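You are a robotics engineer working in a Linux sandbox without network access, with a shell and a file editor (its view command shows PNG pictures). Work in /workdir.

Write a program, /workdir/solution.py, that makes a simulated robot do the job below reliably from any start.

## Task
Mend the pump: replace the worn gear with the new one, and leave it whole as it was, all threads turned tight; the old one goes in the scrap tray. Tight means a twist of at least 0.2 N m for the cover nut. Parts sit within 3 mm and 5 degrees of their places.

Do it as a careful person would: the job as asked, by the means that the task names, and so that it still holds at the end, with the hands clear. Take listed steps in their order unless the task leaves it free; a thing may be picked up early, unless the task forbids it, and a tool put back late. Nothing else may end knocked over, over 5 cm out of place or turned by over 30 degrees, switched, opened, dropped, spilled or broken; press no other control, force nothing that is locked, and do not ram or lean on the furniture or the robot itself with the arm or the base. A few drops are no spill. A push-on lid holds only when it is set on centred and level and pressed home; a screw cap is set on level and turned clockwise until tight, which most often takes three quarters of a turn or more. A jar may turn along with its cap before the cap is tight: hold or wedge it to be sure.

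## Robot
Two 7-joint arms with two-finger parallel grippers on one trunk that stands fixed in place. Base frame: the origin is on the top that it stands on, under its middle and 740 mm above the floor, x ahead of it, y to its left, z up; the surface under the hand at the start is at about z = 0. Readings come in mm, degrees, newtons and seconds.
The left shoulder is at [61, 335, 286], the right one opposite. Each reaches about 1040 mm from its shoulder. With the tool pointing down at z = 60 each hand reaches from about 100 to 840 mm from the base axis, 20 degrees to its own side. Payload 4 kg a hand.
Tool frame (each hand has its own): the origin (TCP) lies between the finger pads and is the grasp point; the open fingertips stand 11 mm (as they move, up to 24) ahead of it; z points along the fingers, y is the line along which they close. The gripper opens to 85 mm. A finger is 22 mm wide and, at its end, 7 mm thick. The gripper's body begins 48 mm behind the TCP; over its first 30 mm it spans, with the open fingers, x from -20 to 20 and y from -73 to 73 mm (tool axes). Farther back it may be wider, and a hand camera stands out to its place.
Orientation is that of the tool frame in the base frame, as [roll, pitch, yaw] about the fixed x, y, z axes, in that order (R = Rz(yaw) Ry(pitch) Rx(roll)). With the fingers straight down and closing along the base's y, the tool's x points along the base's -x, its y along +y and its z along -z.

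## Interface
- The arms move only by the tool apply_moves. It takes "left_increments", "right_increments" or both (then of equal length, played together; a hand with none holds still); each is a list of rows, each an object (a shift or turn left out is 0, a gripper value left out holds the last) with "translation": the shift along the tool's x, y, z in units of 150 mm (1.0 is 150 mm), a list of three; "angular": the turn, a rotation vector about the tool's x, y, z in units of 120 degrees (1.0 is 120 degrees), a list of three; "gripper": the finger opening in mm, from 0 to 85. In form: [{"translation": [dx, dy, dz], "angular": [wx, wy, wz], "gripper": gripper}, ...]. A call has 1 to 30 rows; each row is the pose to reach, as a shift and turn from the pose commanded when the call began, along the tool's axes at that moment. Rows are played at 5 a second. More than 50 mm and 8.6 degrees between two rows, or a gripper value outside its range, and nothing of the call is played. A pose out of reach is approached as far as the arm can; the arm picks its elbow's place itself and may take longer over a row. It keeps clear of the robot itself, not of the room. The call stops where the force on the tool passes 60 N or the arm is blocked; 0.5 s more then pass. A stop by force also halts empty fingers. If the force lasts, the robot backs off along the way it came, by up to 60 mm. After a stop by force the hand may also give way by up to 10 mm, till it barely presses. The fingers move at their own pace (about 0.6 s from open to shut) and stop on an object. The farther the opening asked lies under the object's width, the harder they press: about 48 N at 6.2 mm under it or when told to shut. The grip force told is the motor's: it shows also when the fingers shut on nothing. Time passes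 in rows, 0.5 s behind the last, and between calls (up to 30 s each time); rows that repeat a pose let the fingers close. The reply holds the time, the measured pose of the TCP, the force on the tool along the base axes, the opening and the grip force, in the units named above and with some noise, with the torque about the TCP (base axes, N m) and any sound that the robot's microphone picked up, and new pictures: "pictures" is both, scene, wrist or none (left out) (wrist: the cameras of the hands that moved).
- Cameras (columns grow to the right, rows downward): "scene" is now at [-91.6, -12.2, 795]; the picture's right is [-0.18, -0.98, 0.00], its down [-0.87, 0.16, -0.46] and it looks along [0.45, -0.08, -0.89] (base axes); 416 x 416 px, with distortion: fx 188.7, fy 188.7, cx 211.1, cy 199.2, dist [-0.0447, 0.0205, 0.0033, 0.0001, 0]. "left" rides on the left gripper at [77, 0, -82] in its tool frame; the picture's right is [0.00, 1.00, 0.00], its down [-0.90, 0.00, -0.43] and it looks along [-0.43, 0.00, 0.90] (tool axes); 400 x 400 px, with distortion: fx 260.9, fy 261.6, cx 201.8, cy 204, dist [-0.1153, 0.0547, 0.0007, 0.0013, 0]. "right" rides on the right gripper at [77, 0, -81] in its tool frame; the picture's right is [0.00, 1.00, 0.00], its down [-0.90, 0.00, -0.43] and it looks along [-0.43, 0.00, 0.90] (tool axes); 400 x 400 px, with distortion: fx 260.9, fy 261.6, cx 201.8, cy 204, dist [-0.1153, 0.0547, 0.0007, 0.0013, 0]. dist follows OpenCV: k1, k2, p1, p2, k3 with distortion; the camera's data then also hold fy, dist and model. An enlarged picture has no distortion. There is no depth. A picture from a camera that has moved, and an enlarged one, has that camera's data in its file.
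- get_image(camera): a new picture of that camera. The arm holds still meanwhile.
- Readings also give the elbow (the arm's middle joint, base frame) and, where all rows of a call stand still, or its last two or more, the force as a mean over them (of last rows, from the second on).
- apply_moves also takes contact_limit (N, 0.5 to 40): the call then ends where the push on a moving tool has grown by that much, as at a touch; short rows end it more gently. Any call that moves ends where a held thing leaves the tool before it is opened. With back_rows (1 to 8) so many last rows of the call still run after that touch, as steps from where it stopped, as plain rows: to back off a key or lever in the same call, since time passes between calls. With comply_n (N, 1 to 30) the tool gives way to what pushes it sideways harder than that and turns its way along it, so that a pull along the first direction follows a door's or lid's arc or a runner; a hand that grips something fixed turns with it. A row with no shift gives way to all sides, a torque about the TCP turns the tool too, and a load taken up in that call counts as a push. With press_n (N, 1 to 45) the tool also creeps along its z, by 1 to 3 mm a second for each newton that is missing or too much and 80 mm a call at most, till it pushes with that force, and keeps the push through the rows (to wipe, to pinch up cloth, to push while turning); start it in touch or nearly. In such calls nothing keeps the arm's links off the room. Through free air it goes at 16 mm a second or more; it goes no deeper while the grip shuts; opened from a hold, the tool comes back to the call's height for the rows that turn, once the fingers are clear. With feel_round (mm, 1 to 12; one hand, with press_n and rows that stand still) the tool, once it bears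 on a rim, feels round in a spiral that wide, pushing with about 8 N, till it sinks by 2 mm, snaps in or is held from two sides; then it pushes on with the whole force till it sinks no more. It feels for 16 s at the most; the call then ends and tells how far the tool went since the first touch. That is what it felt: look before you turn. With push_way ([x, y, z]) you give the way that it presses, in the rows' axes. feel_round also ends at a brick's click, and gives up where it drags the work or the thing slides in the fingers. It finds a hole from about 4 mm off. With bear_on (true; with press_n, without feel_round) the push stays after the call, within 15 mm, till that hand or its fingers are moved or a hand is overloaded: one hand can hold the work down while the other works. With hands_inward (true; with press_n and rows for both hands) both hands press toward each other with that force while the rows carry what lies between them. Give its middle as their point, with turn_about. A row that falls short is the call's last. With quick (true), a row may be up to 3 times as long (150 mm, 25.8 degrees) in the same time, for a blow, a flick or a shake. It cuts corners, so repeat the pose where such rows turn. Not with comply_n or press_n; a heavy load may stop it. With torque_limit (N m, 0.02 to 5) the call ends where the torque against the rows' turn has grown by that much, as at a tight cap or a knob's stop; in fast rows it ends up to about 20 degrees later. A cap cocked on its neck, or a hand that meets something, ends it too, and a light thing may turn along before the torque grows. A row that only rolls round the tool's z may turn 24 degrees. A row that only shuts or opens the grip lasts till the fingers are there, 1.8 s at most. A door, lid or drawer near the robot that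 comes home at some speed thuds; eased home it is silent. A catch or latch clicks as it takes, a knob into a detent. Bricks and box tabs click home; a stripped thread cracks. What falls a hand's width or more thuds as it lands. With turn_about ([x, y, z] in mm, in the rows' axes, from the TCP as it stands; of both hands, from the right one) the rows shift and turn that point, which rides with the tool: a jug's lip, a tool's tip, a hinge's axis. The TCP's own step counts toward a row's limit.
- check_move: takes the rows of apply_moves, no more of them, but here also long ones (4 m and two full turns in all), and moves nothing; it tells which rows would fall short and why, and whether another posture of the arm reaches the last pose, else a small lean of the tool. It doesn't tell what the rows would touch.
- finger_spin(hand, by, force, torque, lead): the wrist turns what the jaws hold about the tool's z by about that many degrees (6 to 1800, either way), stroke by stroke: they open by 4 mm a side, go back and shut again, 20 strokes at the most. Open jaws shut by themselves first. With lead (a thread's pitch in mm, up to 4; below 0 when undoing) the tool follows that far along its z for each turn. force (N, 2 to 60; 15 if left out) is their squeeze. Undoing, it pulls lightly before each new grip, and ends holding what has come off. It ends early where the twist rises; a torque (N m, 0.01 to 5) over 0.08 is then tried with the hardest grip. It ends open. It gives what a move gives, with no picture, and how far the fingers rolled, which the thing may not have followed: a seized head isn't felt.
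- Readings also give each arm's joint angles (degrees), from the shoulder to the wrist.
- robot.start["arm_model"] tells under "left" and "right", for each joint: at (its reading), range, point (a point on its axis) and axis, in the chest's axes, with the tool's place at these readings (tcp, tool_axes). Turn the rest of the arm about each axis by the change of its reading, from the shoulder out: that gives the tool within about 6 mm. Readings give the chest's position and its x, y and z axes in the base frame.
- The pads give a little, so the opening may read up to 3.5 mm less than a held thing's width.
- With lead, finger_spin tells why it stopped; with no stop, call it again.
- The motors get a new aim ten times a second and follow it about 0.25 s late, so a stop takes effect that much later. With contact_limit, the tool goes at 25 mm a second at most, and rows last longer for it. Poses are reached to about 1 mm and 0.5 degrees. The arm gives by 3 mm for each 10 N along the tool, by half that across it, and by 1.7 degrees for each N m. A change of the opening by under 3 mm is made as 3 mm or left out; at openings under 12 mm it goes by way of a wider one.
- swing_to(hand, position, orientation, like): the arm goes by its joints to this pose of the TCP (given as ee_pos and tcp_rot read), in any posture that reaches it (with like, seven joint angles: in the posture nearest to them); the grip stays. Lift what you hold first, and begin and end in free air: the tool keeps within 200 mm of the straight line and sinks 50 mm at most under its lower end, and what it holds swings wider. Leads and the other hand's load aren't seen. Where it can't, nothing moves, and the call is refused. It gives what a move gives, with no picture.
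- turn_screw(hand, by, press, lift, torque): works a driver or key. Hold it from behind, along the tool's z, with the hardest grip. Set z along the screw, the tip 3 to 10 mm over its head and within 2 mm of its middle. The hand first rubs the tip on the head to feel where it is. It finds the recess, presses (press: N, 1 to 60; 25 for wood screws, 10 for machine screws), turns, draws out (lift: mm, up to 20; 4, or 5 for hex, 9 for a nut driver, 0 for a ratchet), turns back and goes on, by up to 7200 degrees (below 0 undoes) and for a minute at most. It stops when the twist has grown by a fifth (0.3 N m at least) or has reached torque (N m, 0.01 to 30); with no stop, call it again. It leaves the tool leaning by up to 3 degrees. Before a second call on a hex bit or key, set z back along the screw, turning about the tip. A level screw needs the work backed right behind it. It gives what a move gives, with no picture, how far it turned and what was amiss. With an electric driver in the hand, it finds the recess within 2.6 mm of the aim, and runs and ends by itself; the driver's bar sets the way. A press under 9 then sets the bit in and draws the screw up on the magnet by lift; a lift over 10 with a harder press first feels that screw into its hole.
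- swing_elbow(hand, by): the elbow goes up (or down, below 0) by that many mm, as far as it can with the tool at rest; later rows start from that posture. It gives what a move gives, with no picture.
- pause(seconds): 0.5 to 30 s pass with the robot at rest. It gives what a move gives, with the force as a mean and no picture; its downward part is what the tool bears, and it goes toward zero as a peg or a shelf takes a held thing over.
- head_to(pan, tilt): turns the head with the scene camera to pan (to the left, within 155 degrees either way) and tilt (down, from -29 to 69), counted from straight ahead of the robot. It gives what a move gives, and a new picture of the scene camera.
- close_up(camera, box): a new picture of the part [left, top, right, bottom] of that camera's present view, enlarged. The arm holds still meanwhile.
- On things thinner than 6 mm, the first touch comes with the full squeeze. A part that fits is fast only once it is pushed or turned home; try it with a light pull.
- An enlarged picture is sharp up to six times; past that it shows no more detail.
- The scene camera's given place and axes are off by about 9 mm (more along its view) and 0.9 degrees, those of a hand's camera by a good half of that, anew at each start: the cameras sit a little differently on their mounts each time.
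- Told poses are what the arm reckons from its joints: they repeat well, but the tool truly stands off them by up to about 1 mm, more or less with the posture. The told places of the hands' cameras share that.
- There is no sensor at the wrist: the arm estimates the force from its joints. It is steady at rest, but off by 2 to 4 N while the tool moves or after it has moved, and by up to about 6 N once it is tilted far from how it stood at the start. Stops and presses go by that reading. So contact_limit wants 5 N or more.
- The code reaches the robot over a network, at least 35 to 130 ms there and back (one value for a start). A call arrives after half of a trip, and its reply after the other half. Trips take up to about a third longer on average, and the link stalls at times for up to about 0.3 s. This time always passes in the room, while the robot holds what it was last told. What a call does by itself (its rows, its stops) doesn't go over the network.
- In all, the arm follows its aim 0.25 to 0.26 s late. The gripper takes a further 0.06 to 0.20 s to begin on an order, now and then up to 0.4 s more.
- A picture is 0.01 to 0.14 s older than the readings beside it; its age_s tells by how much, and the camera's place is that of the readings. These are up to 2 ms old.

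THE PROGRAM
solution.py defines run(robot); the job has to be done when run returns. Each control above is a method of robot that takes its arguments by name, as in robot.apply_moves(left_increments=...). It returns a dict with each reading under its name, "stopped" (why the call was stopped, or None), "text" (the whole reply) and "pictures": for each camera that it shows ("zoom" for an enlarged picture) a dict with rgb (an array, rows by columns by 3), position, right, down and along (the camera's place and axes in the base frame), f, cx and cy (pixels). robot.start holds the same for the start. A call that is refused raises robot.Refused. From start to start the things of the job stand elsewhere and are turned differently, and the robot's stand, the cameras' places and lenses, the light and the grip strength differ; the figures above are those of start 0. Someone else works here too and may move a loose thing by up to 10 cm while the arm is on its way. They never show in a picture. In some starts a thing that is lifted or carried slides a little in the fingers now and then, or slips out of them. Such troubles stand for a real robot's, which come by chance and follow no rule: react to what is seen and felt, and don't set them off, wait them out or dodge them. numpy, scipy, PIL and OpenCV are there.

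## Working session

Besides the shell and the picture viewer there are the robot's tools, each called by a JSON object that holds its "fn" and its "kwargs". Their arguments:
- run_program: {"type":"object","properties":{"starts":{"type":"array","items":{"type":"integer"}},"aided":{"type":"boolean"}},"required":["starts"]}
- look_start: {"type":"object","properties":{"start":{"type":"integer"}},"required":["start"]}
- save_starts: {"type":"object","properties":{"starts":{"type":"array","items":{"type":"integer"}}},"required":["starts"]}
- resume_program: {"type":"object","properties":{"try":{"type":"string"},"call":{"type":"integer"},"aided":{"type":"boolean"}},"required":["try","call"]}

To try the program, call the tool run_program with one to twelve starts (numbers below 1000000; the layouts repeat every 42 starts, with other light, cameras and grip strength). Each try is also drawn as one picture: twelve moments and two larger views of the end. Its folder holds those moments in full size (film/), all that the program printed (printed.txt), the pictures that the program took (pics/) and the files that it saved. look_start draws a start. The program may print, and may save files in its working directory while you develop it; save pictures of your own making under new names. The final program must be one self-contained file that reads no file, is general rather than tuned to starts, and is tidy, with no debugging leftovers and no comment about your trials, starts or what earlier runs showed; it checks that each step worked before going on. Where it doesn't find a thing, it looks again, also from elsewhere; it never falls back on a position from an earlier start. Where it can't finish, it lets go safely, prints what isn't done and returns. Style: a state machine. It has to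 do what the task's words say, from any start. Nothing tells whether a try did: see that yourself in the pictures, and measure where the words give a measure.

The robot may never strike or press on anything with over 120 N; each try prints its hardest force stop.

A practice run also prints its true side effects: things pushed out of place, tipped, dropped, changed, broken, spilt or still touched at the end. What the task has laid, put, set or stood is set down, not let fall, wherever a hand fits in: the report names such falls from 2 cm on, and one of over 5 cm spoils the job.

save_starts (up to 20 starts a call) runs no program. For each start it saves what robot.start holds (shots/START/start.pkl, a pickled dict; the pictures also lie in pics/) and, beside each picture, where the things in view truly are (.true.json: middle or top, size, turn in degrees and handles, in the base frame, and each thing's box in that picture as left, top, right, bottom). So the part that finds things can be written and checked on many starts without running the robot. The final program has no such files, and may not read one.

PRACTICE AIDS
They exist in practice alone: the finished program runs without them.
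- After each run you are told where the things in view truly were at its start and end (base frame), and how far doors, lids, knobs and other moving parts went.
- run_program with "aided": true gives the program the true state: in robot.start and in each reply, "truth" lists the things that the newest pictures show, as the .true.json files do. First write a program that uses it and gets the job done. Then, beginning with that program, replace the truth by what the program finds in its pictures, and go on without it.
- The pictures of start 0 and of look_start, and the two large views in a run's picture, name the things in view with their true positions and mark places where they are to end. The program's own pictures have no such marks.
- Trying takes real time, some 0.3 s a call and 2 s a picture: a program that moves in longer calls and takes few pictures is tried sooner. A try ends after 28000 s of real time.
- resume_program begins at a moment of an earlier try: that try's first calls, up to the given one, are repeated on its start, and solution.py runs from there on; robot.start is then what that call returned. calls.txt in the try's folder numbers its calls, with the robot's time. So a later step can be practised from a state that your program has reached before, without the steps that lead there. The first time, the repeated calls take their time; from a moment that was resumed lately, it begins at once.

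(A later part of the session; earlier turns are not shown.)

```bash
cd /workdir; cat src/f_parts.py; sed -n 1,330p src/g_cell.py
```

```text
# ---------------------------------------------------------------------------
# The loose things and the ways to grasp them
# ---------------------------------------------------------------------------

@dataclass(frozen=True)
class Grip:
    """A place to hold a thing: its height in the thing's frame, its width, the opening to come with."""
    height: float
    width: float
    opening: float
    aside: float = 0.0                  # how far off the thing's axis it lies
    spin: float = 0.0                   # how far the fingers' line is turned from the thing's y
    cost: float = 0.0                   # how much less it is liked than the others


@dataclass(frozen=True)
class Kind:
    """What is known of a sort of thing."""
    name: str
    shape: Shape
    body: Shape                         # a simpler solid, for silhouettes and clearances
    tint: Optional[Callable]            # its colour, if it has a telling one
    radius: float                       # of a ball that holds it
    symmetry: float                     # it looks the same after a turn by this angle
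    straight: Optional[Grip] = None     # from above its top; the height is the TCP's
    waists: tuple = ()                  # grips that may come from any side; the first is at its widest
    seats: tuple = ()                   # the poses at which it may sit on the pump
    rests: tuple = (0,)                 # the tilts at which it may be let go on the table
    room: tuple = (45, 45)              # half the table that it wants when set aside
    slack: float = 0.6                  # how far its edges may lie from those of its shape

    @property
    def is_round(self):
        return self.symmetry < 180


def gear_kind(name, tint):
    return Kind(name, GEAR, TOOTHLESS_GEAR, tint, 26, TOOTH_ANGLE, Grip(51, 12, 30),
                (Grip(18.7, 35, 58), Grip(38, 12, 30, cost=150)), rests=(0, 43, 90, 123, 180),
                seats=tuple(shift(x, 0, GEAR_SEAT) for x in POCKETS), room=(50, 50))


NEW_GEAR, WORN_GEAR = gear_kind("new gear", brass), gear_kind("worn gear", rust)
DRIVE_GEAR = gear_kind("drive gear", None)
COVER_NUT = Kind("cover nut", NUT, NUT, brass, 20, 15, Grip(30, 26.5, 44),
                 (Grip(21.7, 26.5, 50), Grip(4, 14.6, 40)), rests=(0, 71, 90, 180),
                 seats=tuple(shift(x, 0, z) for x in STUDS for z in (NUT_SEAT, THREAD_START)))
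PUMP_COVER = Kind("cover", COVER, COVER, None, 66, 180, Grip(32.5, 28, 50),
                  (Grip(4.5, 52, 74, aside=30), Grip(17, 28, 50), Grip(17, 58, 80, spin=90)),
                  seats=(shift(z=HOUSING_TOP),), rests=(0, 60, 72, 180), room=(76, 52), slack=0.95)
SCRAP_TRAY = Kind("scrap tray", TRAY, TRAY, scarlet, 88, 180, slack=2.2)


class Part:
    """A loose thing: where it was last known to be, and whether that is still to be trusted."""

    def __init__(self, kind):
        self.kind, self.pose, self.sure = kind, None, False
        self.strangers, self.failed_grasps = np.zeros((0, 3)), []

    def seen_at(self, pose):
        """Takes, of the poses that look like this one, the one turned least from the last."""
        spin = 0.0 if self.pose is None else yaw_of(inverse(self.pose) @ pose)
        self.pose, self.sure = pose @ turn(z=wrap(spin, self.kind.symmetry) - spin), True

    @property
    def middle(self):
        return self.kind.body.corners_at(self.pose).mean(0)

    def risk(self, move):
        """The added cost of a grasp that comes near unknown things, or that has failed before."""
        points = np.concatenate([place(inverse(move.touch @ shift(z=-back)), self.strangers) for back in (0, 20, 40)])
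        near = sum(solid.holds(points, 5.0).sum() for solid in hand_shape(round(move.gap)).solids)
        failures = sum(rows_between(move.touch, tool, 3.0) < 3 for tool in self.failed_grasps)
        return min(400.0, 8.0 * near) + 120.0 * failures


@dataclass
class Move:
    """The hand goes through the air to hover, and from there straight to touch."""
    cost: float
    arm: Arm
    hover: np.ndarray
    touch: np.ndarray
    gap: float
    grip: Optional[Grip] = None


HOVER, MOST_LEAN = 80.0, 61.0
PITCHES = (0, *(sign * pitch for pitch in range(12, 61, 8) for sign in (1, -1)))


def grasp(arm, tool, grip, cost=0.0):
    return Move(cost + grip.cost + arm.effort(tool), arm, tool @ shift(z=-HOVER), tool, grip.opening, grip)


def straight_grasps(arm, part, heading=None):
    """Grasps along the thing's axis; with a heading, the nearer to it or its opposite the better."""
    kind = part.kind
    if tilt_of(part.pose) > 50:
        return []
    first = TOOTH_ANGLE / 2 if kind.symmetry == TOOTH_ANGLE else 0.0
    tools = [part.pose @ shift(z=kind.straight.height) @ turn(z=spin) @ FINGERS_DOWN
             for spin in np.arange(first, 360, kind.symmetry)]
    return [grasp(arm, tool, kind.straight, 0 if heading is None else 3 * abs(wrap(yaw_of(tool) - heading, 180)))
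            for tool in tools]


def tool_for_tilt(hold, tilt):
    """The tool's turn, as upright as can be, that gives a held thing this tilt."""
    axis = (FINGERS_DOWN @ hold)[:3, 2]
    wanted = (turn(z=bearing(axis)) @ turn(y=tilt))[:3, 2]
    return turn_onto(axis, wanted) @ FINGERS_DOWN


def rests_in_reach(kind, hold, width):
    """The tilts at which a held thing can be set down with the hand off the table, as (tilt, tool)."""
    for tilt in kind.rests:
        tool = standing_on(0, kind, tool_for_tilt(hold, tilt) @ hold) @ inverse(hold)
        if lean_of(tool) <= MOST_LEAN and hand_shape(round(width)).corners_at(tool)[:, 2].min() > 1.5:
            yield tilt, tool


def pinches(part, grip):
    """Upright frames of the tool at the places of a grip where the fingers' line is nearly level."""
    spins = grip.spin + np.array([0, 180])
    if part.kind.is_round:
        spins = np.arange(0, 180, 18) + bearing(part.pose[2, :3]) * (10 < tilt_of(part.pose) < 170)
    for spin, sign in itertools.product(spins, (1, -1)):
        frame = part.pose @ turn(z=spin) @ shift(grip.aside, 0, grip.height)
        closing = sign * frame[:3, 1]
        if abs(closing[2]) < 0.35:
            level = turn(z=bearing(closing) + 90) @ FINGERS_DOWN
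            yield shift(*spot(frame)) @ turn_onto(level[:3, 1], closing) @ level


def waist_grasps(arm, part, to_right=True):
    """Grasps across the thing from any side; the more upright it can then be set, the better."""
    kind, body, middle, moves = part.kind, part.kind.body.solids_at(part.pose), part.middle, []
    for grip in kind.waists:
        hand, pads = hand_shape(round(grip.width)), hand_shape(round(grip.width) + 4).solids[:2]
        for pinch, pitch, depth, aside in itertools.product(pinches(part, grip), PITCHES, (10, 6, 2), (0, 7, -7)):
            tool = pinch @ turn(y=pitch) @ shift(aside, 0, depth - fingertips(grip.width))
            if (hand.corners_at(tool)[:, 2].min() < 1.5 or not arm.in_reach(tool)
                    or place(inverse(tool), middle)[2] < 0
                    or not all(pad.moved(tool).clears(solid, 1.5) for pad in pads for solid in body)):
                continue
            rest = next(rests_in_reach(kind, inverse(tool) @ part.pose, grip.width), None)
            if rest:
                righting = 2 * rest[0] + strain_of(rest[1]) if to_right else 0
                moves.append(grasp(arm, tool, grip, righting + 4 * (10 - depth) + 2 * abs(aside)))
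    return moves


# ---------------------------------------------------------------------------
# The bench: what is known of it, and the skills of looking, taking and putting
# ---------------------------------------------------------------------------

REST_HEIGHT, ELBOW_ROOM, SIDE_ROOM, TRUNK_ROOM = 400.0, 260.0, 85.0, 160.0
SEARCH_RANGE = 620.0                            # how far from its last place a thing is sought
POOR_FIT, GOOD_FIT, SURE_FIT = 0.45, 0.6, 0.7   # shares of a shape's edges that are found
TOUCH, PUSH = 7.0, 12.0                         # forces in N at which a feeling move ends
OVER_PUMP, LOW_LEVEL = 104.0, 15.0              # heights: to carry a thing over the pump; of one on the table


def distance_to_segment(point, a, b):
    point, a, b = point[:2], a[:2], b[:2]
    return norm(a + (b - a) * np.clip((point - a) @ (b - a) / ((b - a) @ (b - a)), 0, 1) - point)


class Bench:
    """The robot and the things before it."""

    def __init__(self, robot):
        self.link = Link(robot)
        self.arms = [Arm(self.link, "left"), Arm(self.link, "right")]
        self.scene = Camera(self.link)
        self.cameras = {arm: Camera(self.link, arm) for arm in self.arms}
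        self.worker, self.pump = self.arms[1], None
        self.leaflet, self.leaflet_doubt = None, 30.0
        self.nuts = [Part(COVER_NUT), Part(COVER_NUT)]
        self.cover, self.tray = Part(PUMP_COVER), Part(SCRAP_TRAY)
        self.new_gear, self.worn_gear, self.drive_gear = Part(NEW_GEAR), Part(WORN_GEAR), Part(DRIVE_GEAR)
        self.parts = [*self.nuts, self.cover, self.tray, self.new_gear, self.worn_gear, self.drive_gear]
        self.posts = [Solid.prism(circle(48, *arm.shoulder[:2], 8), 0, 340) for arm in self.arms]
        self.posts.append(Solid.prism(circle(45, corners=8), 0, 400))
        self.free_ys = [point[1] for arm in self.arms for point in (arm.shoulder, spot(arm.pose))]

    # What stands where

    def other(self, arm):
        return self.arms[1 - self.arms.index(arm)]

    def holder(self, part):
        return next((arm for arm in self.arms if arm.held is part), None)

    def part_solids(self, *without):
        return [solid for part in self.parts if part.pose is not None and part not in without
                for solid in part.kind.body.solids_at(part.pose)]

    def pictures(self):
        """The printed part of the leaflet, which has the colours of the real things."""
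        return [] if self.leaflet is None else [LEAFLET_PICTURES.moved(self.leaflet)]

    def solids(self, *without):
        pump = [] if self.pump is None else PUMP.solids_at(self.pump)
        return pump + self.posts + self.pictures() + self.part_solids(*without)

    def obstacles(self, *without):
        """All that the hands keep off. Far beside where they or any thing have been, there may be a wall."""
        right, left = min(self.free_ys) - SIDE_ROOM, max(self.free_ys) + SIDE_ROOM
        fixed = [Solid.prism(rectangle(-2000, 2000, *ys), 0, 2000) for ys in ((-2000, right), (left, 2000))]
        if self.leaflet is not None:
            fixed += LEAFLET.solids_at(self.leaflet) + LEAFLET.solids_at(self.leaflet @ shift(y=-self.leaflet_doubt))
        return self.solids(*without, *(arm.held for arm in self.arms)) + fixed

    # Moving

    def rise(self, arm, height):
        top = raised(arm.aim, height)
        if top[2, 3] > arm.aim[2, 3]:
            arm.play(line(arm.aim, top))

    def rest(self, arm, room=lambda pose: 0.0, least=-1.0):
        """Puts the hand high before its shoulder, or farther out if that gives more room than the least."""
        obstacles = self.obstacles()
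        poses = [arm.from_polar(radius, arm.outward * azimuth, REST_HEIGHT, 0)
                 for azimuth in range(-10, 91, 10) for radius in (300, 380, 460)]
        goal = max((pose for pose in poses if arm.is_clear(pose, 85, obstacles, 8.0)), key=room, default=poses[0])
        if room(goal) > least and rows_between(arm.aim, goal) > 0.5:
            high = raised(arm.aim, REST_HEIGHT)
            arm.travel(arm.route(goal, arm.gap, obstacles) or line(arm.aim, high) + arm.arc(high, goal))

    def rest_both(self):
        """Clears the scene camera's view; the hand that is farther across goes first."""
        for arm in sorted(self.arms, key=lambda arm: arm.outward * arm.aim[1, 3]):
            with contextlib.suppress(Setback):
                self.rest(arm)

    def unwind(self, arm):
        """Gets an arm out of a wound-up posture, high above the bench; tells whether it did."""
        if not arm.is_wound_up():
            return False
        self.rise(arm, REST_HEIGHT - 50)
        arm.unwind()
        return not arm.is_wound_up()

    def come_out(self, arm):
        """Brings a hand before its shoulder, from where most ways are open; tells whether it moved."""
        obstacles, twists = self.obstacles(), sorted(range(-150, 151, 50), key=lambda twist: abs(twist - arm.twist()))
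        for height, radius, twist in itertools.product((220, REST_HEIGHT), (300, 220, 160), twists):
            goal = arm.from_polar(radius, 0, height, twist)
            route = arm.in_reach(goal) and arm.route(goal, arm.gap, obstacles)
            if route and arm.can_follow(route):
                arm.travel(route)
                return True
        return False

    def make_room(self, arm, target):
        """Takes the other hand out of this arm's way to a pose."""
        other, ends = self.other(arm), [spot(target), place(target, [0, 0, -WRIST_BEHIND_TOOL])]

        def room(pose):
            return min(ELBOW_ROOM, *(distance_to_segment(spot(pose), arm.shoulder, end) for end in ends))

        self.rest(other, room, room(other.aim) + 30 if other.aim[2, 3] > REST_HEIGHT - 30 else -1.0)

    def begin(self, moves, *touched, first_try=True):
        """Goes to the hover pose of the cheapest move that can be made, and gives it; or None."""
        around, beside, refusals, hemmed_in = self.obstacles(), self.obstacles(*touched), 0, None
        for move in sorted(moves, key=lambda move: move.cost):
            arm, last_leg = move.arm, line(move.hover, move.touch, 12.0)
            if not (arm.in_reach(move.hover) and arm.in_reach(move.touch)
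                    and all(arm.is_clear(pose, move.gap, beside, 1.0) for pose in last_leg[::-1])
                    and arm.is_clear(move.hover, move.gap, around, 8.0)):
                continue
            route = arm.route(move.hover, move.gap, around)
            if route is None:
                hemmed_in = hemmed_in or arm
                continue
            self.make_room(arm, move.touch)
            if arm.can_follow(route + [move.hover, move.touch]):
                arm.travel(route, None if arm.held else move.gap)
                return move
            if self.unwind(arm):
                return self.begin(moves, *touched, first_try=first_try)
            refusals += 1
            if refusals > 30:
                break
        if first_try and hemmed_in and self.come_out(hemmed_in):
            return self.begin(moves, *touched, first_try=False)
        return None

    def back_off(self, arm):
        """Draws the open hand back along its fingers, or up if a leaning hand has no room for that."""
        back = arm.aim @ shift(z=-HOVER)
        free = lean_of(back) < 10 or (arm.is_clear(back, arm.gap, self.obstacles(), 8.0) and arm.can_follow([back]))
        arm.slide(back if free else shift(z=HOVER) @ arm.aim)

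    # Looking

    def look_moves(self, arm, point, radius, distance, unlike=(), twists=range(-150, 151, 30)):
        """Poses from which the hand's camera has a ball round the point in view."""
        mount, room = self.cameras[arm].mount, float(np.clip(0.66 - radius / distance, 0.05, 0.42))
        azimuth, hiding = bearing(point - arm.shoulder), self.posts + self.pictures()
        hiding += [] if self.pump is None or self.over_pump(point) else PUMP.solids_at(self.pump)
        rays = [(0, -room), (room, -0.8 * room), (-room, -0.8 * room)]
        if radius < 50 and not arm.held:
            rays.append((0, 0))
        moves = []
        for twist, lean, (x, y) in itertools.product(twists, (0, 15, -15, 30, -30, -45), rays):
            facing = turn(z=azimuth) @ turn(y=lean) @ turn(z=twist) @ FINGERS_DOWN
            ray = (facing @ mount)[:3, :3] @ [x, y, 1] / norm([x, y, 1])
            eye, slant = point - distance * ray, angle_between(-ray, UP)
            if (slant < 55 and all(angle_between(ray, point - view.eye) > 30 for view in unlike)
                    and not any(solid.hides(point[None], eye, skin=-8.0)[0] for solid in hiding)):
                tool = shift(*(eye - place(facing, spot(mount)))) @ facing
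                cost = arm.effort(tool) + 0.6 * slant + 60 * (arm is not self.worker)
                moves.append(Move(cost, arm, tool, tool, 85))
        return moves

    def look_at(self, point, radius, unlike=(), arms=None):
        """Brings a hand's camera over a point; gives the camera and its view."""
        arms = arms or [arm for arm in self.arms if not self.other(arm).held]
        for distance in (170 + 1.1 * radius, 260 + 1.1 * radius):
            move = self.begin([move for arm in arms for move in self.look_moves(arm, point, radius, distance, unlike)])
            if move:
                camera = self.cameras[move.arm]
                if self.pump is not None and not camera.calibrated:
                    self.calibrate(move.arm)
                    return self.look_at(point, radius, unlike, [move.arm])
                return camera, camera.shoot()
        raise Setback("no hand can look at the place")

    def over_pump(self, point):
        if self.pump is None:
            return False
        x, y, _ = place(inverse(self.pump), point)
        return PLATE[0, 0] - 12 < x < PLATE[2, 0] + 12 and PLATE[0, 1] - 12 < y < PLATE[2, 1] + 12

    def views_round_pump(self, arm):
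        camera, middle, views = self.cameras[arm], place(self.pump, [0, -10, 25]), []
        sense = -1 if arm.twist() > 0 else 1
        for twist, distance in ((-120, 270), (0, 230), (120, 270)):
            twists = sense * twist + np.array([0, -25, 25])
            if self.begin(self.look_moves(arm, middle, 105, distance, views[-1:], twists)
                          + self.look_moves(arm, middle, 105, distance + 70, views[-1:], twists)):
                views.append(camera.close_up(camera.shoot(), middle, 135))
        return views

    def calibrate(self, arm):
        """Finds how the hand's camera sits on its mount; the worker's also fixes the pump's pose and its front."""
        camera, shape = self.cameras[arm], Shape(1).add(PUMP, np.eye(4))
        for part in filter(self.is_seated, self.parts):
            shape.add(part.kind.shape, inverse(self.pump) @ part.pose)
        camera.calibrated = True
        views = self.views_round_pump(arm)
        fits = max(([find_afloat(shape, view, self.pump @ turn(z=spin)) for view in views]
                    for spin in ((0, 180) if arm is self.worker else (0,))), key=lambda fits: sum(map(merit_of, fits)))
        good = [(view, pose) for view, (pose, share) in zip(views, fits) if share > SURE_FIT]
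        if len(good) < 2:
            raise Setback("the pump is not to be seen well from two sides")
        numbers = mounting(*zip(*good))
        camera.correction = nudge(numbers[:6])
        if arm is self.worker:
            self.move_pump(flat_pose(*numbers[6:]))

    def move_pump(self, pose):
        """Takes a better pose for the pump, and for the parts that sit on it."""
        for part in self.parts:
            if self.is_seated(part):
                part.pose = pose @ inverse(self.pump) @ part.pose
        self.pump = pose

    def is_seated(self, part):
        return (part.sure and not self.holder(part) and self.over_pump(part.middle)
                and part.pose[2, 3] > 20 and tilt_of(part.pose) < 5)

    def refit_pump(self, view):
        pose, share = fit_pose(PUMP, [view], self.pump, on_table(2, 1), FINE_REACHES, self.part_solids())
        if share > GOOD_FIT:
            self.move_pump(pose)

    def refit_leaflet(self, views):
        pose, share = fit_pose(LEAFLET, views, self.leaflet, on_table(15, 3), (30, 20, 12, 8, 5, 3))
        if share > GOOD_FIT:
            self.leaflet, self.leaflet_doubt = pose, 5.0

    def best_fit(self, part, views, seeds, spread, reaches):
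        """The best pose refined from the seeds, with its merit from 0 to 1."""
        kind, others = part.kind, self.solids(part)
        spins = (0, 12, -12) if kind.symmetry == TOOTH_ANGLE else (0,)
        reaches = np.maximum(reaches, kind.slack)
        fits = [fit_pose(kind.shape, views, seed @ turn(z=spin), spread, reaches, others)
                for seed in seeds for spin in spins]
        return max(((pose, share * coloured(kind, views, pose, others)) for pose, share in fits
                    if self.has_room(kind, pose)), key=merit_of, default=(None, 0.0))

    def has_room(self, kind, pose, play=3.5):
        """Whether a thing could be at a pose without sticking in the table or the pump."""
        for seat in kind.seats:
            corners = kind.body.corners_at(inverse(self.pump @ seat) @ pose)
            if norm(corners.mean(0)[:2]) < 15 and corners[:, 2].min() > -play:
                return True
        pump = PUMP.solids_at(self.pump)
        return all(solid.low[2] > -play and all(solid.clears(other, -play) for other in pump)
                   for solid in kind.body.solids_at(pose))

    def check(self, arm, part):
        """Looks whether a thing is where it is thought to be, and corrects its pose."""
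        camera = self.cameras[arm]
        view = camera.shoot()
        if self.over_pump(part.middle):
            self.refit_pump(view)
        view = camera.close_up(view, part.middle, 1.35 * part.kind.radius)
        seed, spread = part.pose, [3, 3, 0.5, 1, 1, 6]
        if tilt_of(seed) < 1.5:
            seed, spread = flat_pose(*seed[:2, 3], yaw_of(seed), seed[2, 3]), on_table(3, 6)
        pose, merit = self.best_fit(part, [view], [seed], spread, COARSE_REACHES[1:])
        part.sure = merit > GOOD_FIT
        if part.sure:
            part.pose = settled(part.kind, pose)
        return part.sure

    def check_hold(self, arm):
        """Measures how the held thing sits in the fingers."""
        camera, part = self.cameras[arm], arm.held
        view = camera.shoot()
        self.refit_pump(view)
        view = camera.close_up(view, part.middle, part.kind.radius + 12)
        pose, merit = self.best_fit(part, [view], [part.pose], [1.5, 1.5, 1, 2, 2, 4], FINE_REACHES)
        if merit < SURE_FIT:
            slid = [arm.pose @ shift(x, 0, z) @ turn(y=pitch) @ arm.hold
                    for x, z, pitch in itertools.product((-4, 0, 4), (0, 5, 10), (-8, 0, 8))]
            pose, merit = max((pose, merit), self.best_fit(part, [view], slid, [3, 3, 3, 5, 5, 6], FINE_REACHES),
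                              key=merit_of)
        if merit < POOR_FIT:
            raise Setback(f"the {part.kind.name} is not seen well in the fingers")
        part.pose, arm.hold = pose, inverse(arm.pose) @ pose

    # Finding

    def scene_views(self):
        """Enlarged pictures of the bench, with the head turned this way and that."""
        for pan in (0, 50, -50):
            self.link.call("head_to", pan=pan, tilt=62)
            view = self.scene.shoot()
            for point in ([230, 190, 0], [230, -190, 0], [620, -190, 0], [620, 190, 0], [200, -520, 0], [200, 520, 0]):
                point = np.array(point, float)
                if view.lens.shows(view.project(point)):
                    self.rest_both()
                    yield self.scene.close_up(view, point, 300)

    def hand_views(self, points, radius):
        """Pictures from above of those points that a hand can look at."""
        for point in points:
            level = HOUSING_TOP if self.over_pump(point) else LOW_LEVEL
            with contextlib.suppress(Setback):
                yield self.look_at(np.array([*point[:2], level]), radius)[1]

    def search_views(self, likely=()):
        """Views in which to seek a thing: of its likely places, then of the whole bench by every camera."""
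        yield from self.hand_views(likely, 70)
        yield from itertools.islice(self.scene_views(), 6)
        yield from self.hand_views([] if self.pump is None else [spot(self.pump)], 170)
        yield from self.hand_views([arm.shoulder * [1, share, 0] + [ahead, 0, 0] for arm in self.arms
                                    for ahead, share in ((110, 0.55), (200, 1.0), (420, 0.5))], 170)
        yield from self.scene_views()

    def sightings(self, part, view):
        """Points at which the thing seems to be in a view."""
        if part.kind.tint:
            return [point for point, _ in self.blobs_of(part, view)]
        known = self.solids(part, *(other for other in self.parts if not other.sure and other is not self.tray))
        points = outlines(part.kind, view, known + ([] if self.leaflet is None else LEAFLET.solids_at(self.leaflet)))
        on_pump = place(self.pump, [0, 0, HOUSING_TOP + 10])
        return points + [on_pump] * bool(view.sees(on_pump[None], [])[0])

    def blobs_of(self, part, view):
        least, most = (1500, 40000) if part.kind is SCRAP_TRAY else (130, 3200)
        known = [solid for other in (*self.nuts, self.new_gear) if other is not part and other.sure
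                 for solid in other.kind.body.solids_at(other.pose)]
```

```bash
cd /workdir; sed -n 331,649p src/g_cell.py
```

```text
        if part.pose is None and self.pump is not None:
            known += PUMP.solids_at(self.pump) + COVER.solids_at(self.cover.pose)
        found = blobs(view, part.kind.tint, LOW_LEVEL, least, most, known + self.pictures())
        return [(self.likeliest_point(view, point), mask) for point, mask in found]

    def likeliest_point(self, view, point):
        """The point of the same ray at the pump's height if that is over the pump, else the point itself."""
        high = view.on_level(view.project(point), HOUSING_TOP)
        return high if self.over_pump(high) else point

    def measure(self, part, point):
        """Finds a thing's pose near a point from two sides; tells whether it is there."""
        kind, wide_views, views = part.kind, [], []
        self.free_ys += [point[1] - kind.radius, point[1] + kind.radius]
        for _ in range(2):
            camera, view = self.look_at(point, kind.radius + 25, views)
            if kind.tint:
                point = min(self.sightings(part, view), default=None,
                            key=lambda seen: norm(view.project(seen) - view.project(point)))
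                if point is None:
                    return False
            wide_views.append(view)
            views.append(camera.close_up(view, point, 1.4 * kind.radius + 10))
        pose, merit = self.pose_in(part, views, point)
        if merit > GOOD_FIT:
            part.seen_at(settled(kind, pose))
            if self.leaflet is not None and LEAFLET.solids_at(self.leaflet)[0].holds(part.middle[None], 60)[0]:
                self.refit_leaflet(wide_views)
            part.strangers = strangers(wide_views, part.middle, kind.radius, self.solids())
        return merit > GOOD_FIT

    def seeds(self, part, views, point):
        """Lists of poses from which to fit a thing that is seen near a point, the likeliest first."""
        kind = part.kind
        for poses in ([self.pump @ seat for seat in kind.seats], [] if part.pose is None else [part.pose]):
            yield [pose for pose in poses if norm((spot(pose) - point)[:2]) < 60]
        if kind.is_round:
            found = [self.blobs_of(part, view) for view in views]
            if all(found):
                masks = [min(some, key=lambda blob: norm(blob[0] - point))[1] for some in found]
                poses = lying_poses(kind, views, masks)
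                yield poses
                yield [shift(*(depth * view.ray(view.project(point)))) @ pose
                       for pose in poses for view in views for depth in (-9, 9)]
        elif kind is PUMP_COVER:
            levels = (0, HOUSING_TOP, STUD_TOP - 6) if self.over_pump(point) else (0,)
            yield resting_poses(kind, views[0], point, levels, [turn(), turn(x=180)], 3)
            leanings = [turn(x=roll) for roll in range(22, 180, 22)] + [turn(y=pitch) for pitch in (15, 30, 150, 165)]
            yield resting_poses(kind, views[0], point, levels[:2], leanings, 1)
        else:
            yield resting_poses(kind, views[0], point, (0,), [turn()], 3)

    def pose_in(self, part, views, point):
        """The pose of a thing that may lie any way, from two views of it, with its merit."""
        best, spread = (None, 0.0), on_table(5, 5) if part is self.tray else [4, 4, 3, 6, 6, 10]
        for seeds in self.seeds(part, views, point):
            best = max(best, self.best_fit(part, views, seeds, spread, COARSE_REACHES), key=merit_of)
            if merit_of(best) > SURE_FIT:
                break
        for _ in range(2):
            if POOR_FIT < merit_of(best) < SURE_FIT:
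                best = max(best, self.best_fit(part, views, shaken(part.kind, best[0]), spread, COARSE_REACHES[1:]),
                           key=merit_of)
        if part.kind.waists and merit_of(best) > POOR_FIT and tilt_of(best[0]) > 6:
            best = self.right_way_round(part, views, best)
        pose, merit = best
        if merit > GOOD_FIT and tilt_of(pose) < 6 and abs(pose[2, 3]) < 3:
            standing = self.best_fit(part, views, [flat_pose(*pose[:2, 3], yaw_of(pose))], on_table(2, 4), FINE_REACHES)
            if merit_of(standing) > max(GOOD_FIT, merit - 0.2):
                return standing
        return best

    def right_way_round(self, part, views, fit):
        """Of a fit and its reverse, the one that leaves less of the thing out; in doubt the upright one."""
        waist = shift(z=part.kind.waists[0].height)
        reverse = fit[0] @ waist @ turn(x=180) @ inverse(waist)
        fits = [fit, self.best_fit(part, views, [reverse], [2, 2, 2, 4, 4, 10], FINE_REACHES)]
        return max((fit for fit in fits if fit[0] is not None),
                   key=lambda fit: merit_of(fit) - 4 * left_out(part.kind, views, fit[0]) + 0.03 * fit[0][2, 2])

    def locate(self, part):
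        """Makes sure where a thing is, searching wider and wider."""
        if part.sure:
            return
        tried, expected = [], spot(self.pump) if part.pose is None else part.middle
        for view in self.search_views([] if part.pose is None else [expected]):
            for point in sorted(self.sightings(part, view), key=lambda point: norm(point - expected))[:3]:
                if norm(point - expected) < SEARCH_RANGE and sum(norm(point - other) < 30 for other in tried) < 2:
                    tried.append(point)
                    try:
                        if self.measure(part, point):
                            return
                    except Setback:
                        continue
        raise Setback(f"the {part.kind.name} is not to be found")

    def free_spot(self, part, arms):
        """A bare place on the table near the pump that these arms can reach from above."""
        to_flip = part is self.cover and tilt_of(part.pose) > 90
        x, y = np.add(part.kind.room, [25 * to_flip, 0])
        room, obstacles = Solid.prism(rectangle(-x, x, -y, y), 0, 100), self.obstacles(part)

        def spot_at(point):
            """Square to the pump; but across the arm for a flip, since the hand leans best sideways."""
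            yaw = bearing(point - self.worker.shoulder) + 90 if to_flip else yaw_of(self.pump)
            return flat_pose(*point[:2], yaw)

        def cost(pose):
            radii = {arm: norm((spot(pose) - arm.shoulder)[:2]) for arm in self.arms}
            cramped = sum(max(0.0, 320 - radius) for radius in radii.values()) + max(0.0, TRUNK_ROOM - pose[0, 3])
            stretched = sum(max(0.0, radii[arm] - 600) for arm in arms)
            return norm(spot(pose) - spot(self.pump)) + 0.5 * norm(spot(pose) - part.middle) + 2 * (cramped + stretched)

        def usable(pose):
            hands = [pose @ shift(z=35) @ turn(z=yaw) @ FINGERS_DOWN for yaw in (0, 180)]
            return all(room.moved(pose).clears(other, 0) for other in obstacles) and all(
                any(arm.in_reach(hand) and arm.is_clear(hand, 60, obstacles, 8.0) for hand in hands) for arm in arms)

        spots = filter(usable, sorted(map(spot_at, place(self.pump, grid(330, 330, 15))), key=cost))
        spots, corners = list(itertools.islice(spots, 150)), grid(x, y, 4)
        for _ in range(8):
            if not spots:
                break
            _, view = self.look_at(spot(spots[0]), np.hypot(x, y) + 10)
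            solids, unevenness = self.solids(), clutter(view)
            for k, pose in enumerate(list(spots)):
                points = place(pose, corners)
                seen = view.sees(points, solids)
                if seen.mean() > (0.6 if k == 0 else 0.9):
                    if sample(unevenness, view.project(points[seen])).max() < 1:
                        return pose
                elif k > 0:
                    continue
                spots = [other for other in spots if other is not pose]
        raise Setback(f"there is no free place for the {part.kind.name}")

    # Taking and putting

    def take(self, part, moves):
        """Takes a thing by the best of these grasps and lifts it; gives the arm, or None if none will do."""
        move = self.begin([replace(move, cost=move.cost + part.risk(move)) for move in moves], part)
        if move is None:
            return None
        arm, before = move.arm, part.pose
        if not self.cameras[arm].calibrated:
            self.calibrate(arm)
            return self.take(part, moves)
        if not self.check(arm, part):
            raise Setback(f"the {part.kind.name} is no longer where it was")
        waist = [0, 0, move.grip.height]
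        touch = shift(*(place(part.pose, waist) - place(before, waist))) @ move.touch
        part.sure = False
        part.failed_grasps.append(touch)
        arm.slide(touch @ shift(z=-45))
        if arm.feel_to(touch, PUSH) > 3.5:
            raise Setback(f"the fingers met something on the way to the {part.kind.name}")
        arm.take_hold(part, move.grip.width)
        self.lift(arm)
        part.failed_grasps = []
        return arm

    def lift(self, arm):
        """Draws the held thing up, gently for as long as it may still be caught."""
        seated = self.over_pump(arm.held.middle)
        if seated and 3 < tilt_of(arm.held.pose) < 20:
            self.level_out(arm)
        if seated and arm.feel_to(shift(z=32) @ arm.aim, 25) > 4:
            raise Setback(f"the {arm.held.kind.name} does not come off")
        arm.slide(shift(z=max(5.0, (OVER_PUMP if seated else 55) - arm.held.pose[2, 3])) @ arm.aim)

    def level_out(self, arm):
        """Frees a cocked thing by raising its low side."""
        part = arm.held
        corners = part.kind.body.solids_at(part.pose)[0].corners
        pivot = shift(*corners[corners[:, 2].argmax()])
        level = pivot @ turn_onto(part.pose[:3, 2], UP) @ inverse(pivot) @ arm.aim
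        arm.play([between(arm.aim, level, share) for share in np.linspace(0.2, 1, 5)], contact_limit=25)

    def carry_over(self, arm, tools, point, level, height):
        """Carries the held thing over a point, turned as the best of these (cost, tool) pairs turns it."""
        kind, moves = arm.held.kind, []
        for cost, tool in tools:
            pose = standing_on(level, kind, tool @ arm.hold)
            touch = shift(*(point - kind.body.corners_at(pose).mean(0))[:2]) @ pose @ inverse(arm.hold)
            moves.append(Move(cost + arm.effort(touch), arm, shift(z=height) @ touch, touch, arm.held_width + 18))
        return self.begin(moves)

    def lower(self, move):
        """Lowers the held thing till it bears, lets go and backs off."""
        arm, part, below = move.arm, move.arm.held, shift(z=-8) @ move.touch
        arm.slide(shift(z=25) @ move.touch)
        if arm.feel_to(below, TOUCH) > 12 and arm.feel_to(below, PUSH) > 24:
            raise Setback(f"the {part.kind.name} met something on its way down")
        arm.let_go(move.gap)
        part.pose, part.sure = move.touch @ arm.hold, False
        self.back_off(arm)

    def set_down(self, arm, pose):
        """Sets the held thing on a free spot, as upright as the grasp allows."""
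        part, tools = arm.held, []
        for tilt, tool in rests_in_reach(part.kind, arm.hold, arm.held_width):
            square = turn(z=yaw_of(pose) - yaw_of(tool @ arm.hold)) @ tool
            tools += [(3 * tilt + 4 * abs(wrap(yaw, 180)) * (not part.kind.is_round), turn(z=yaw) @ square)
                      for yaw in range(0, 360, 20)]
        move = self.carry_over(arm, tools, spot(pose), 0, 55)
        if move is None:
            raise Setback(f"the {part.kind.name} cannot be brought to the free place")
        self.lower(move)
        if tilt_of(part.pose) < 5:
            self.check(arm, part)

    def grasps(self, arm, part, to_right=True):
        heading = yaw_of(self.pump) if self.is_seated(part) else None
        straight = [move for move in straight_grasps(arm, part, heading) if arm.in_reach(move.touch)]
        waist = [] if self.is_seated(part) else waist_grasps(arm, part, to_right)
        for move in waist:
            move.cost += 100
        return straight + waist

    def set_aside(self, part, receiver):
        """Brings a thing to a free spot that the receiving arm reaches."""
        arm = self.holder(part)
        if arm:
            return self.set_down(arm, self.free_spot(part, {arm, receiver}))
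        self.locate(part)
        for arm in (self.worker, self.other(self.worker)):
            if self.grasps(arm, part):
                pose = self.free_spot(part, {arm, receiver})
                if self.take(part, self.grasps(arm, part)):
                    return self.set_down(arm, pose)
        part.sure = False
        raise Setback(f"no hand can take the {part.kind.name}")

    def put_in_tray(self, arm):
        """Sets the held thing into the tray; tells whether this arm gets there."""
        for _ in range(3):
            self.locate(self.tray)
            way = spot(self.tray.pose) - arm.shoulder
            tools = [(0, turn(z=bearing(way)) @ turn(y=lean) @ turn(z=twist) @ FINGERS_DOWN)
                     for lean in range(-40, 41, 8) for twist in range(-150, 151, 30)]
            move = self.carry_over(arm, tools, spot(self.tray.pose), TRAY_FLOOR, 42)
            if move is None:
                return False
            before = spot(self.tray.pose)
            if self.check(arm, self.tray) and norm(spot(self.tray.pose) - before) < 8:
                self.lower(move)
                return True
        raise Setback("the tray does not stay where it is seen")

    def tray_holds_something(self):
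        camera, view = self.look_at(self.tray.middle, self.tray.kind.radius)
        if not self.check(camera.arm, self.tray):
            raise Setback("the tray is no longer where it was")
        floor = place(self.tray.pose, grid(*np.subtract(TRAY_INSIDE, 6), 2) + (TRAY_FLOOR + 3) * UP)
        floor = floor[view.sees(floor, TRAY.solids_at(self.tray.pose)[1:])]
        return 4 * (1 - sample(scarlet(view), view.project(floor))).sum() > 300

    def is_in_tray(self, part):
        x, y, z = place(inverse(self.tray.pose), part.middle)
        return abs(x) < TRAY_INSIDE[0] and abs(y) < TRAY_INSIDE[1] and z < TRAY_RIM

    # Fitting

    def sits_at(self, part, seat, height_play=2.5, side_play=5.0):
        x, y, z = spot(inverse(self.pump @ seat) @ part.pose)
        return part.sure and np.hypot(x, y) < side_play and -5 < z < height_play and tilt_of(part.pose) < 5

    def recheck(self, part):
        camera, _ = self.look_at(part.middle, part.kind.radius + 25)
        return self.check(camera.arm, part)

    def insert(self, arm, seat, entry):
        """Puts the held part down to its seat on the pump; it first meets the pump at the entry's height."""
        part, along = arm.held, yaw_of(self.pump)

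        def tools():
            return [self.pump @ seat @ turn(z=spin) @ inverse(arm.hold)
                    for spin in np.arange(0, 360, part.kind.symmetry)]

        def above(tool, height):
            return shift(z=height - seat[2, 3]) @ tool

        def cost(tool):
            reversed_cover = part is self.cover and abs(wrap(yaw_of(tool @ arm.hold) - along)) > 90
            return arm.effort(tool) + 3 * abs(wrap(yaw_of(tool) - along, 180)) + 500 * reversed_cover

        if not self.begin([Move(cost(tool), arm, above(tool, OVER_PUMP), tool, part.kind.straight.opening)
                           for tool in tools()]):
            raise Setback(f"the {part.kind.name} cannot be brought over the pump")
        for _ in range(3):
            self.check_hold(arm)
            tool = min(tools(), key=lambda tool: norm(turn_of(inverse(arm.aim) @ tool)))
            aligned = above(tool, OVER_PUMP - 8)
            arm.travel(line(arm.aim, aligned) + line(aligned, above(tool, entry + 6)))
            if self.push_home(arm, tool):
                arm.let_go(part.kind.straight.opening)
                part.pose = tool @ arm.hold
                self.back_off(arm)
                part.sure = self.check(arm, part) and self.sits_at(part, seat, side_play=2.0)
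                return
            self.lift(arm)
        raise Setback(f"the {part.kind.name} does not go home")

    def push_home(self, arm, tool):
        def home():
            return arm.pose[2, 3] < tool[2, 3] + 3.5

        def down():
            return (-arm.aim[2, :3]).tolist()

        arm.feel_to(shift(z=-7) @ tool, PUSH)
        if not home() and arm.held.kind.symmetry == TOOTH_ANGLE:
            part = arm.held.pose
            rocking = [part @ turn(z=angle) @ inverse(part) @ arm.aim for angle in
                       (2, 4, 6, 8, 10, 5, 0, -2, -4, -6, -8, -10, -5, 0)]
            arm.play(rocking, press_n=6, push_way=down())
        if not home():
            arm.play([arm.aim] * 2, press_n=10, feel_round=3, push_way=down())
        return home()
```

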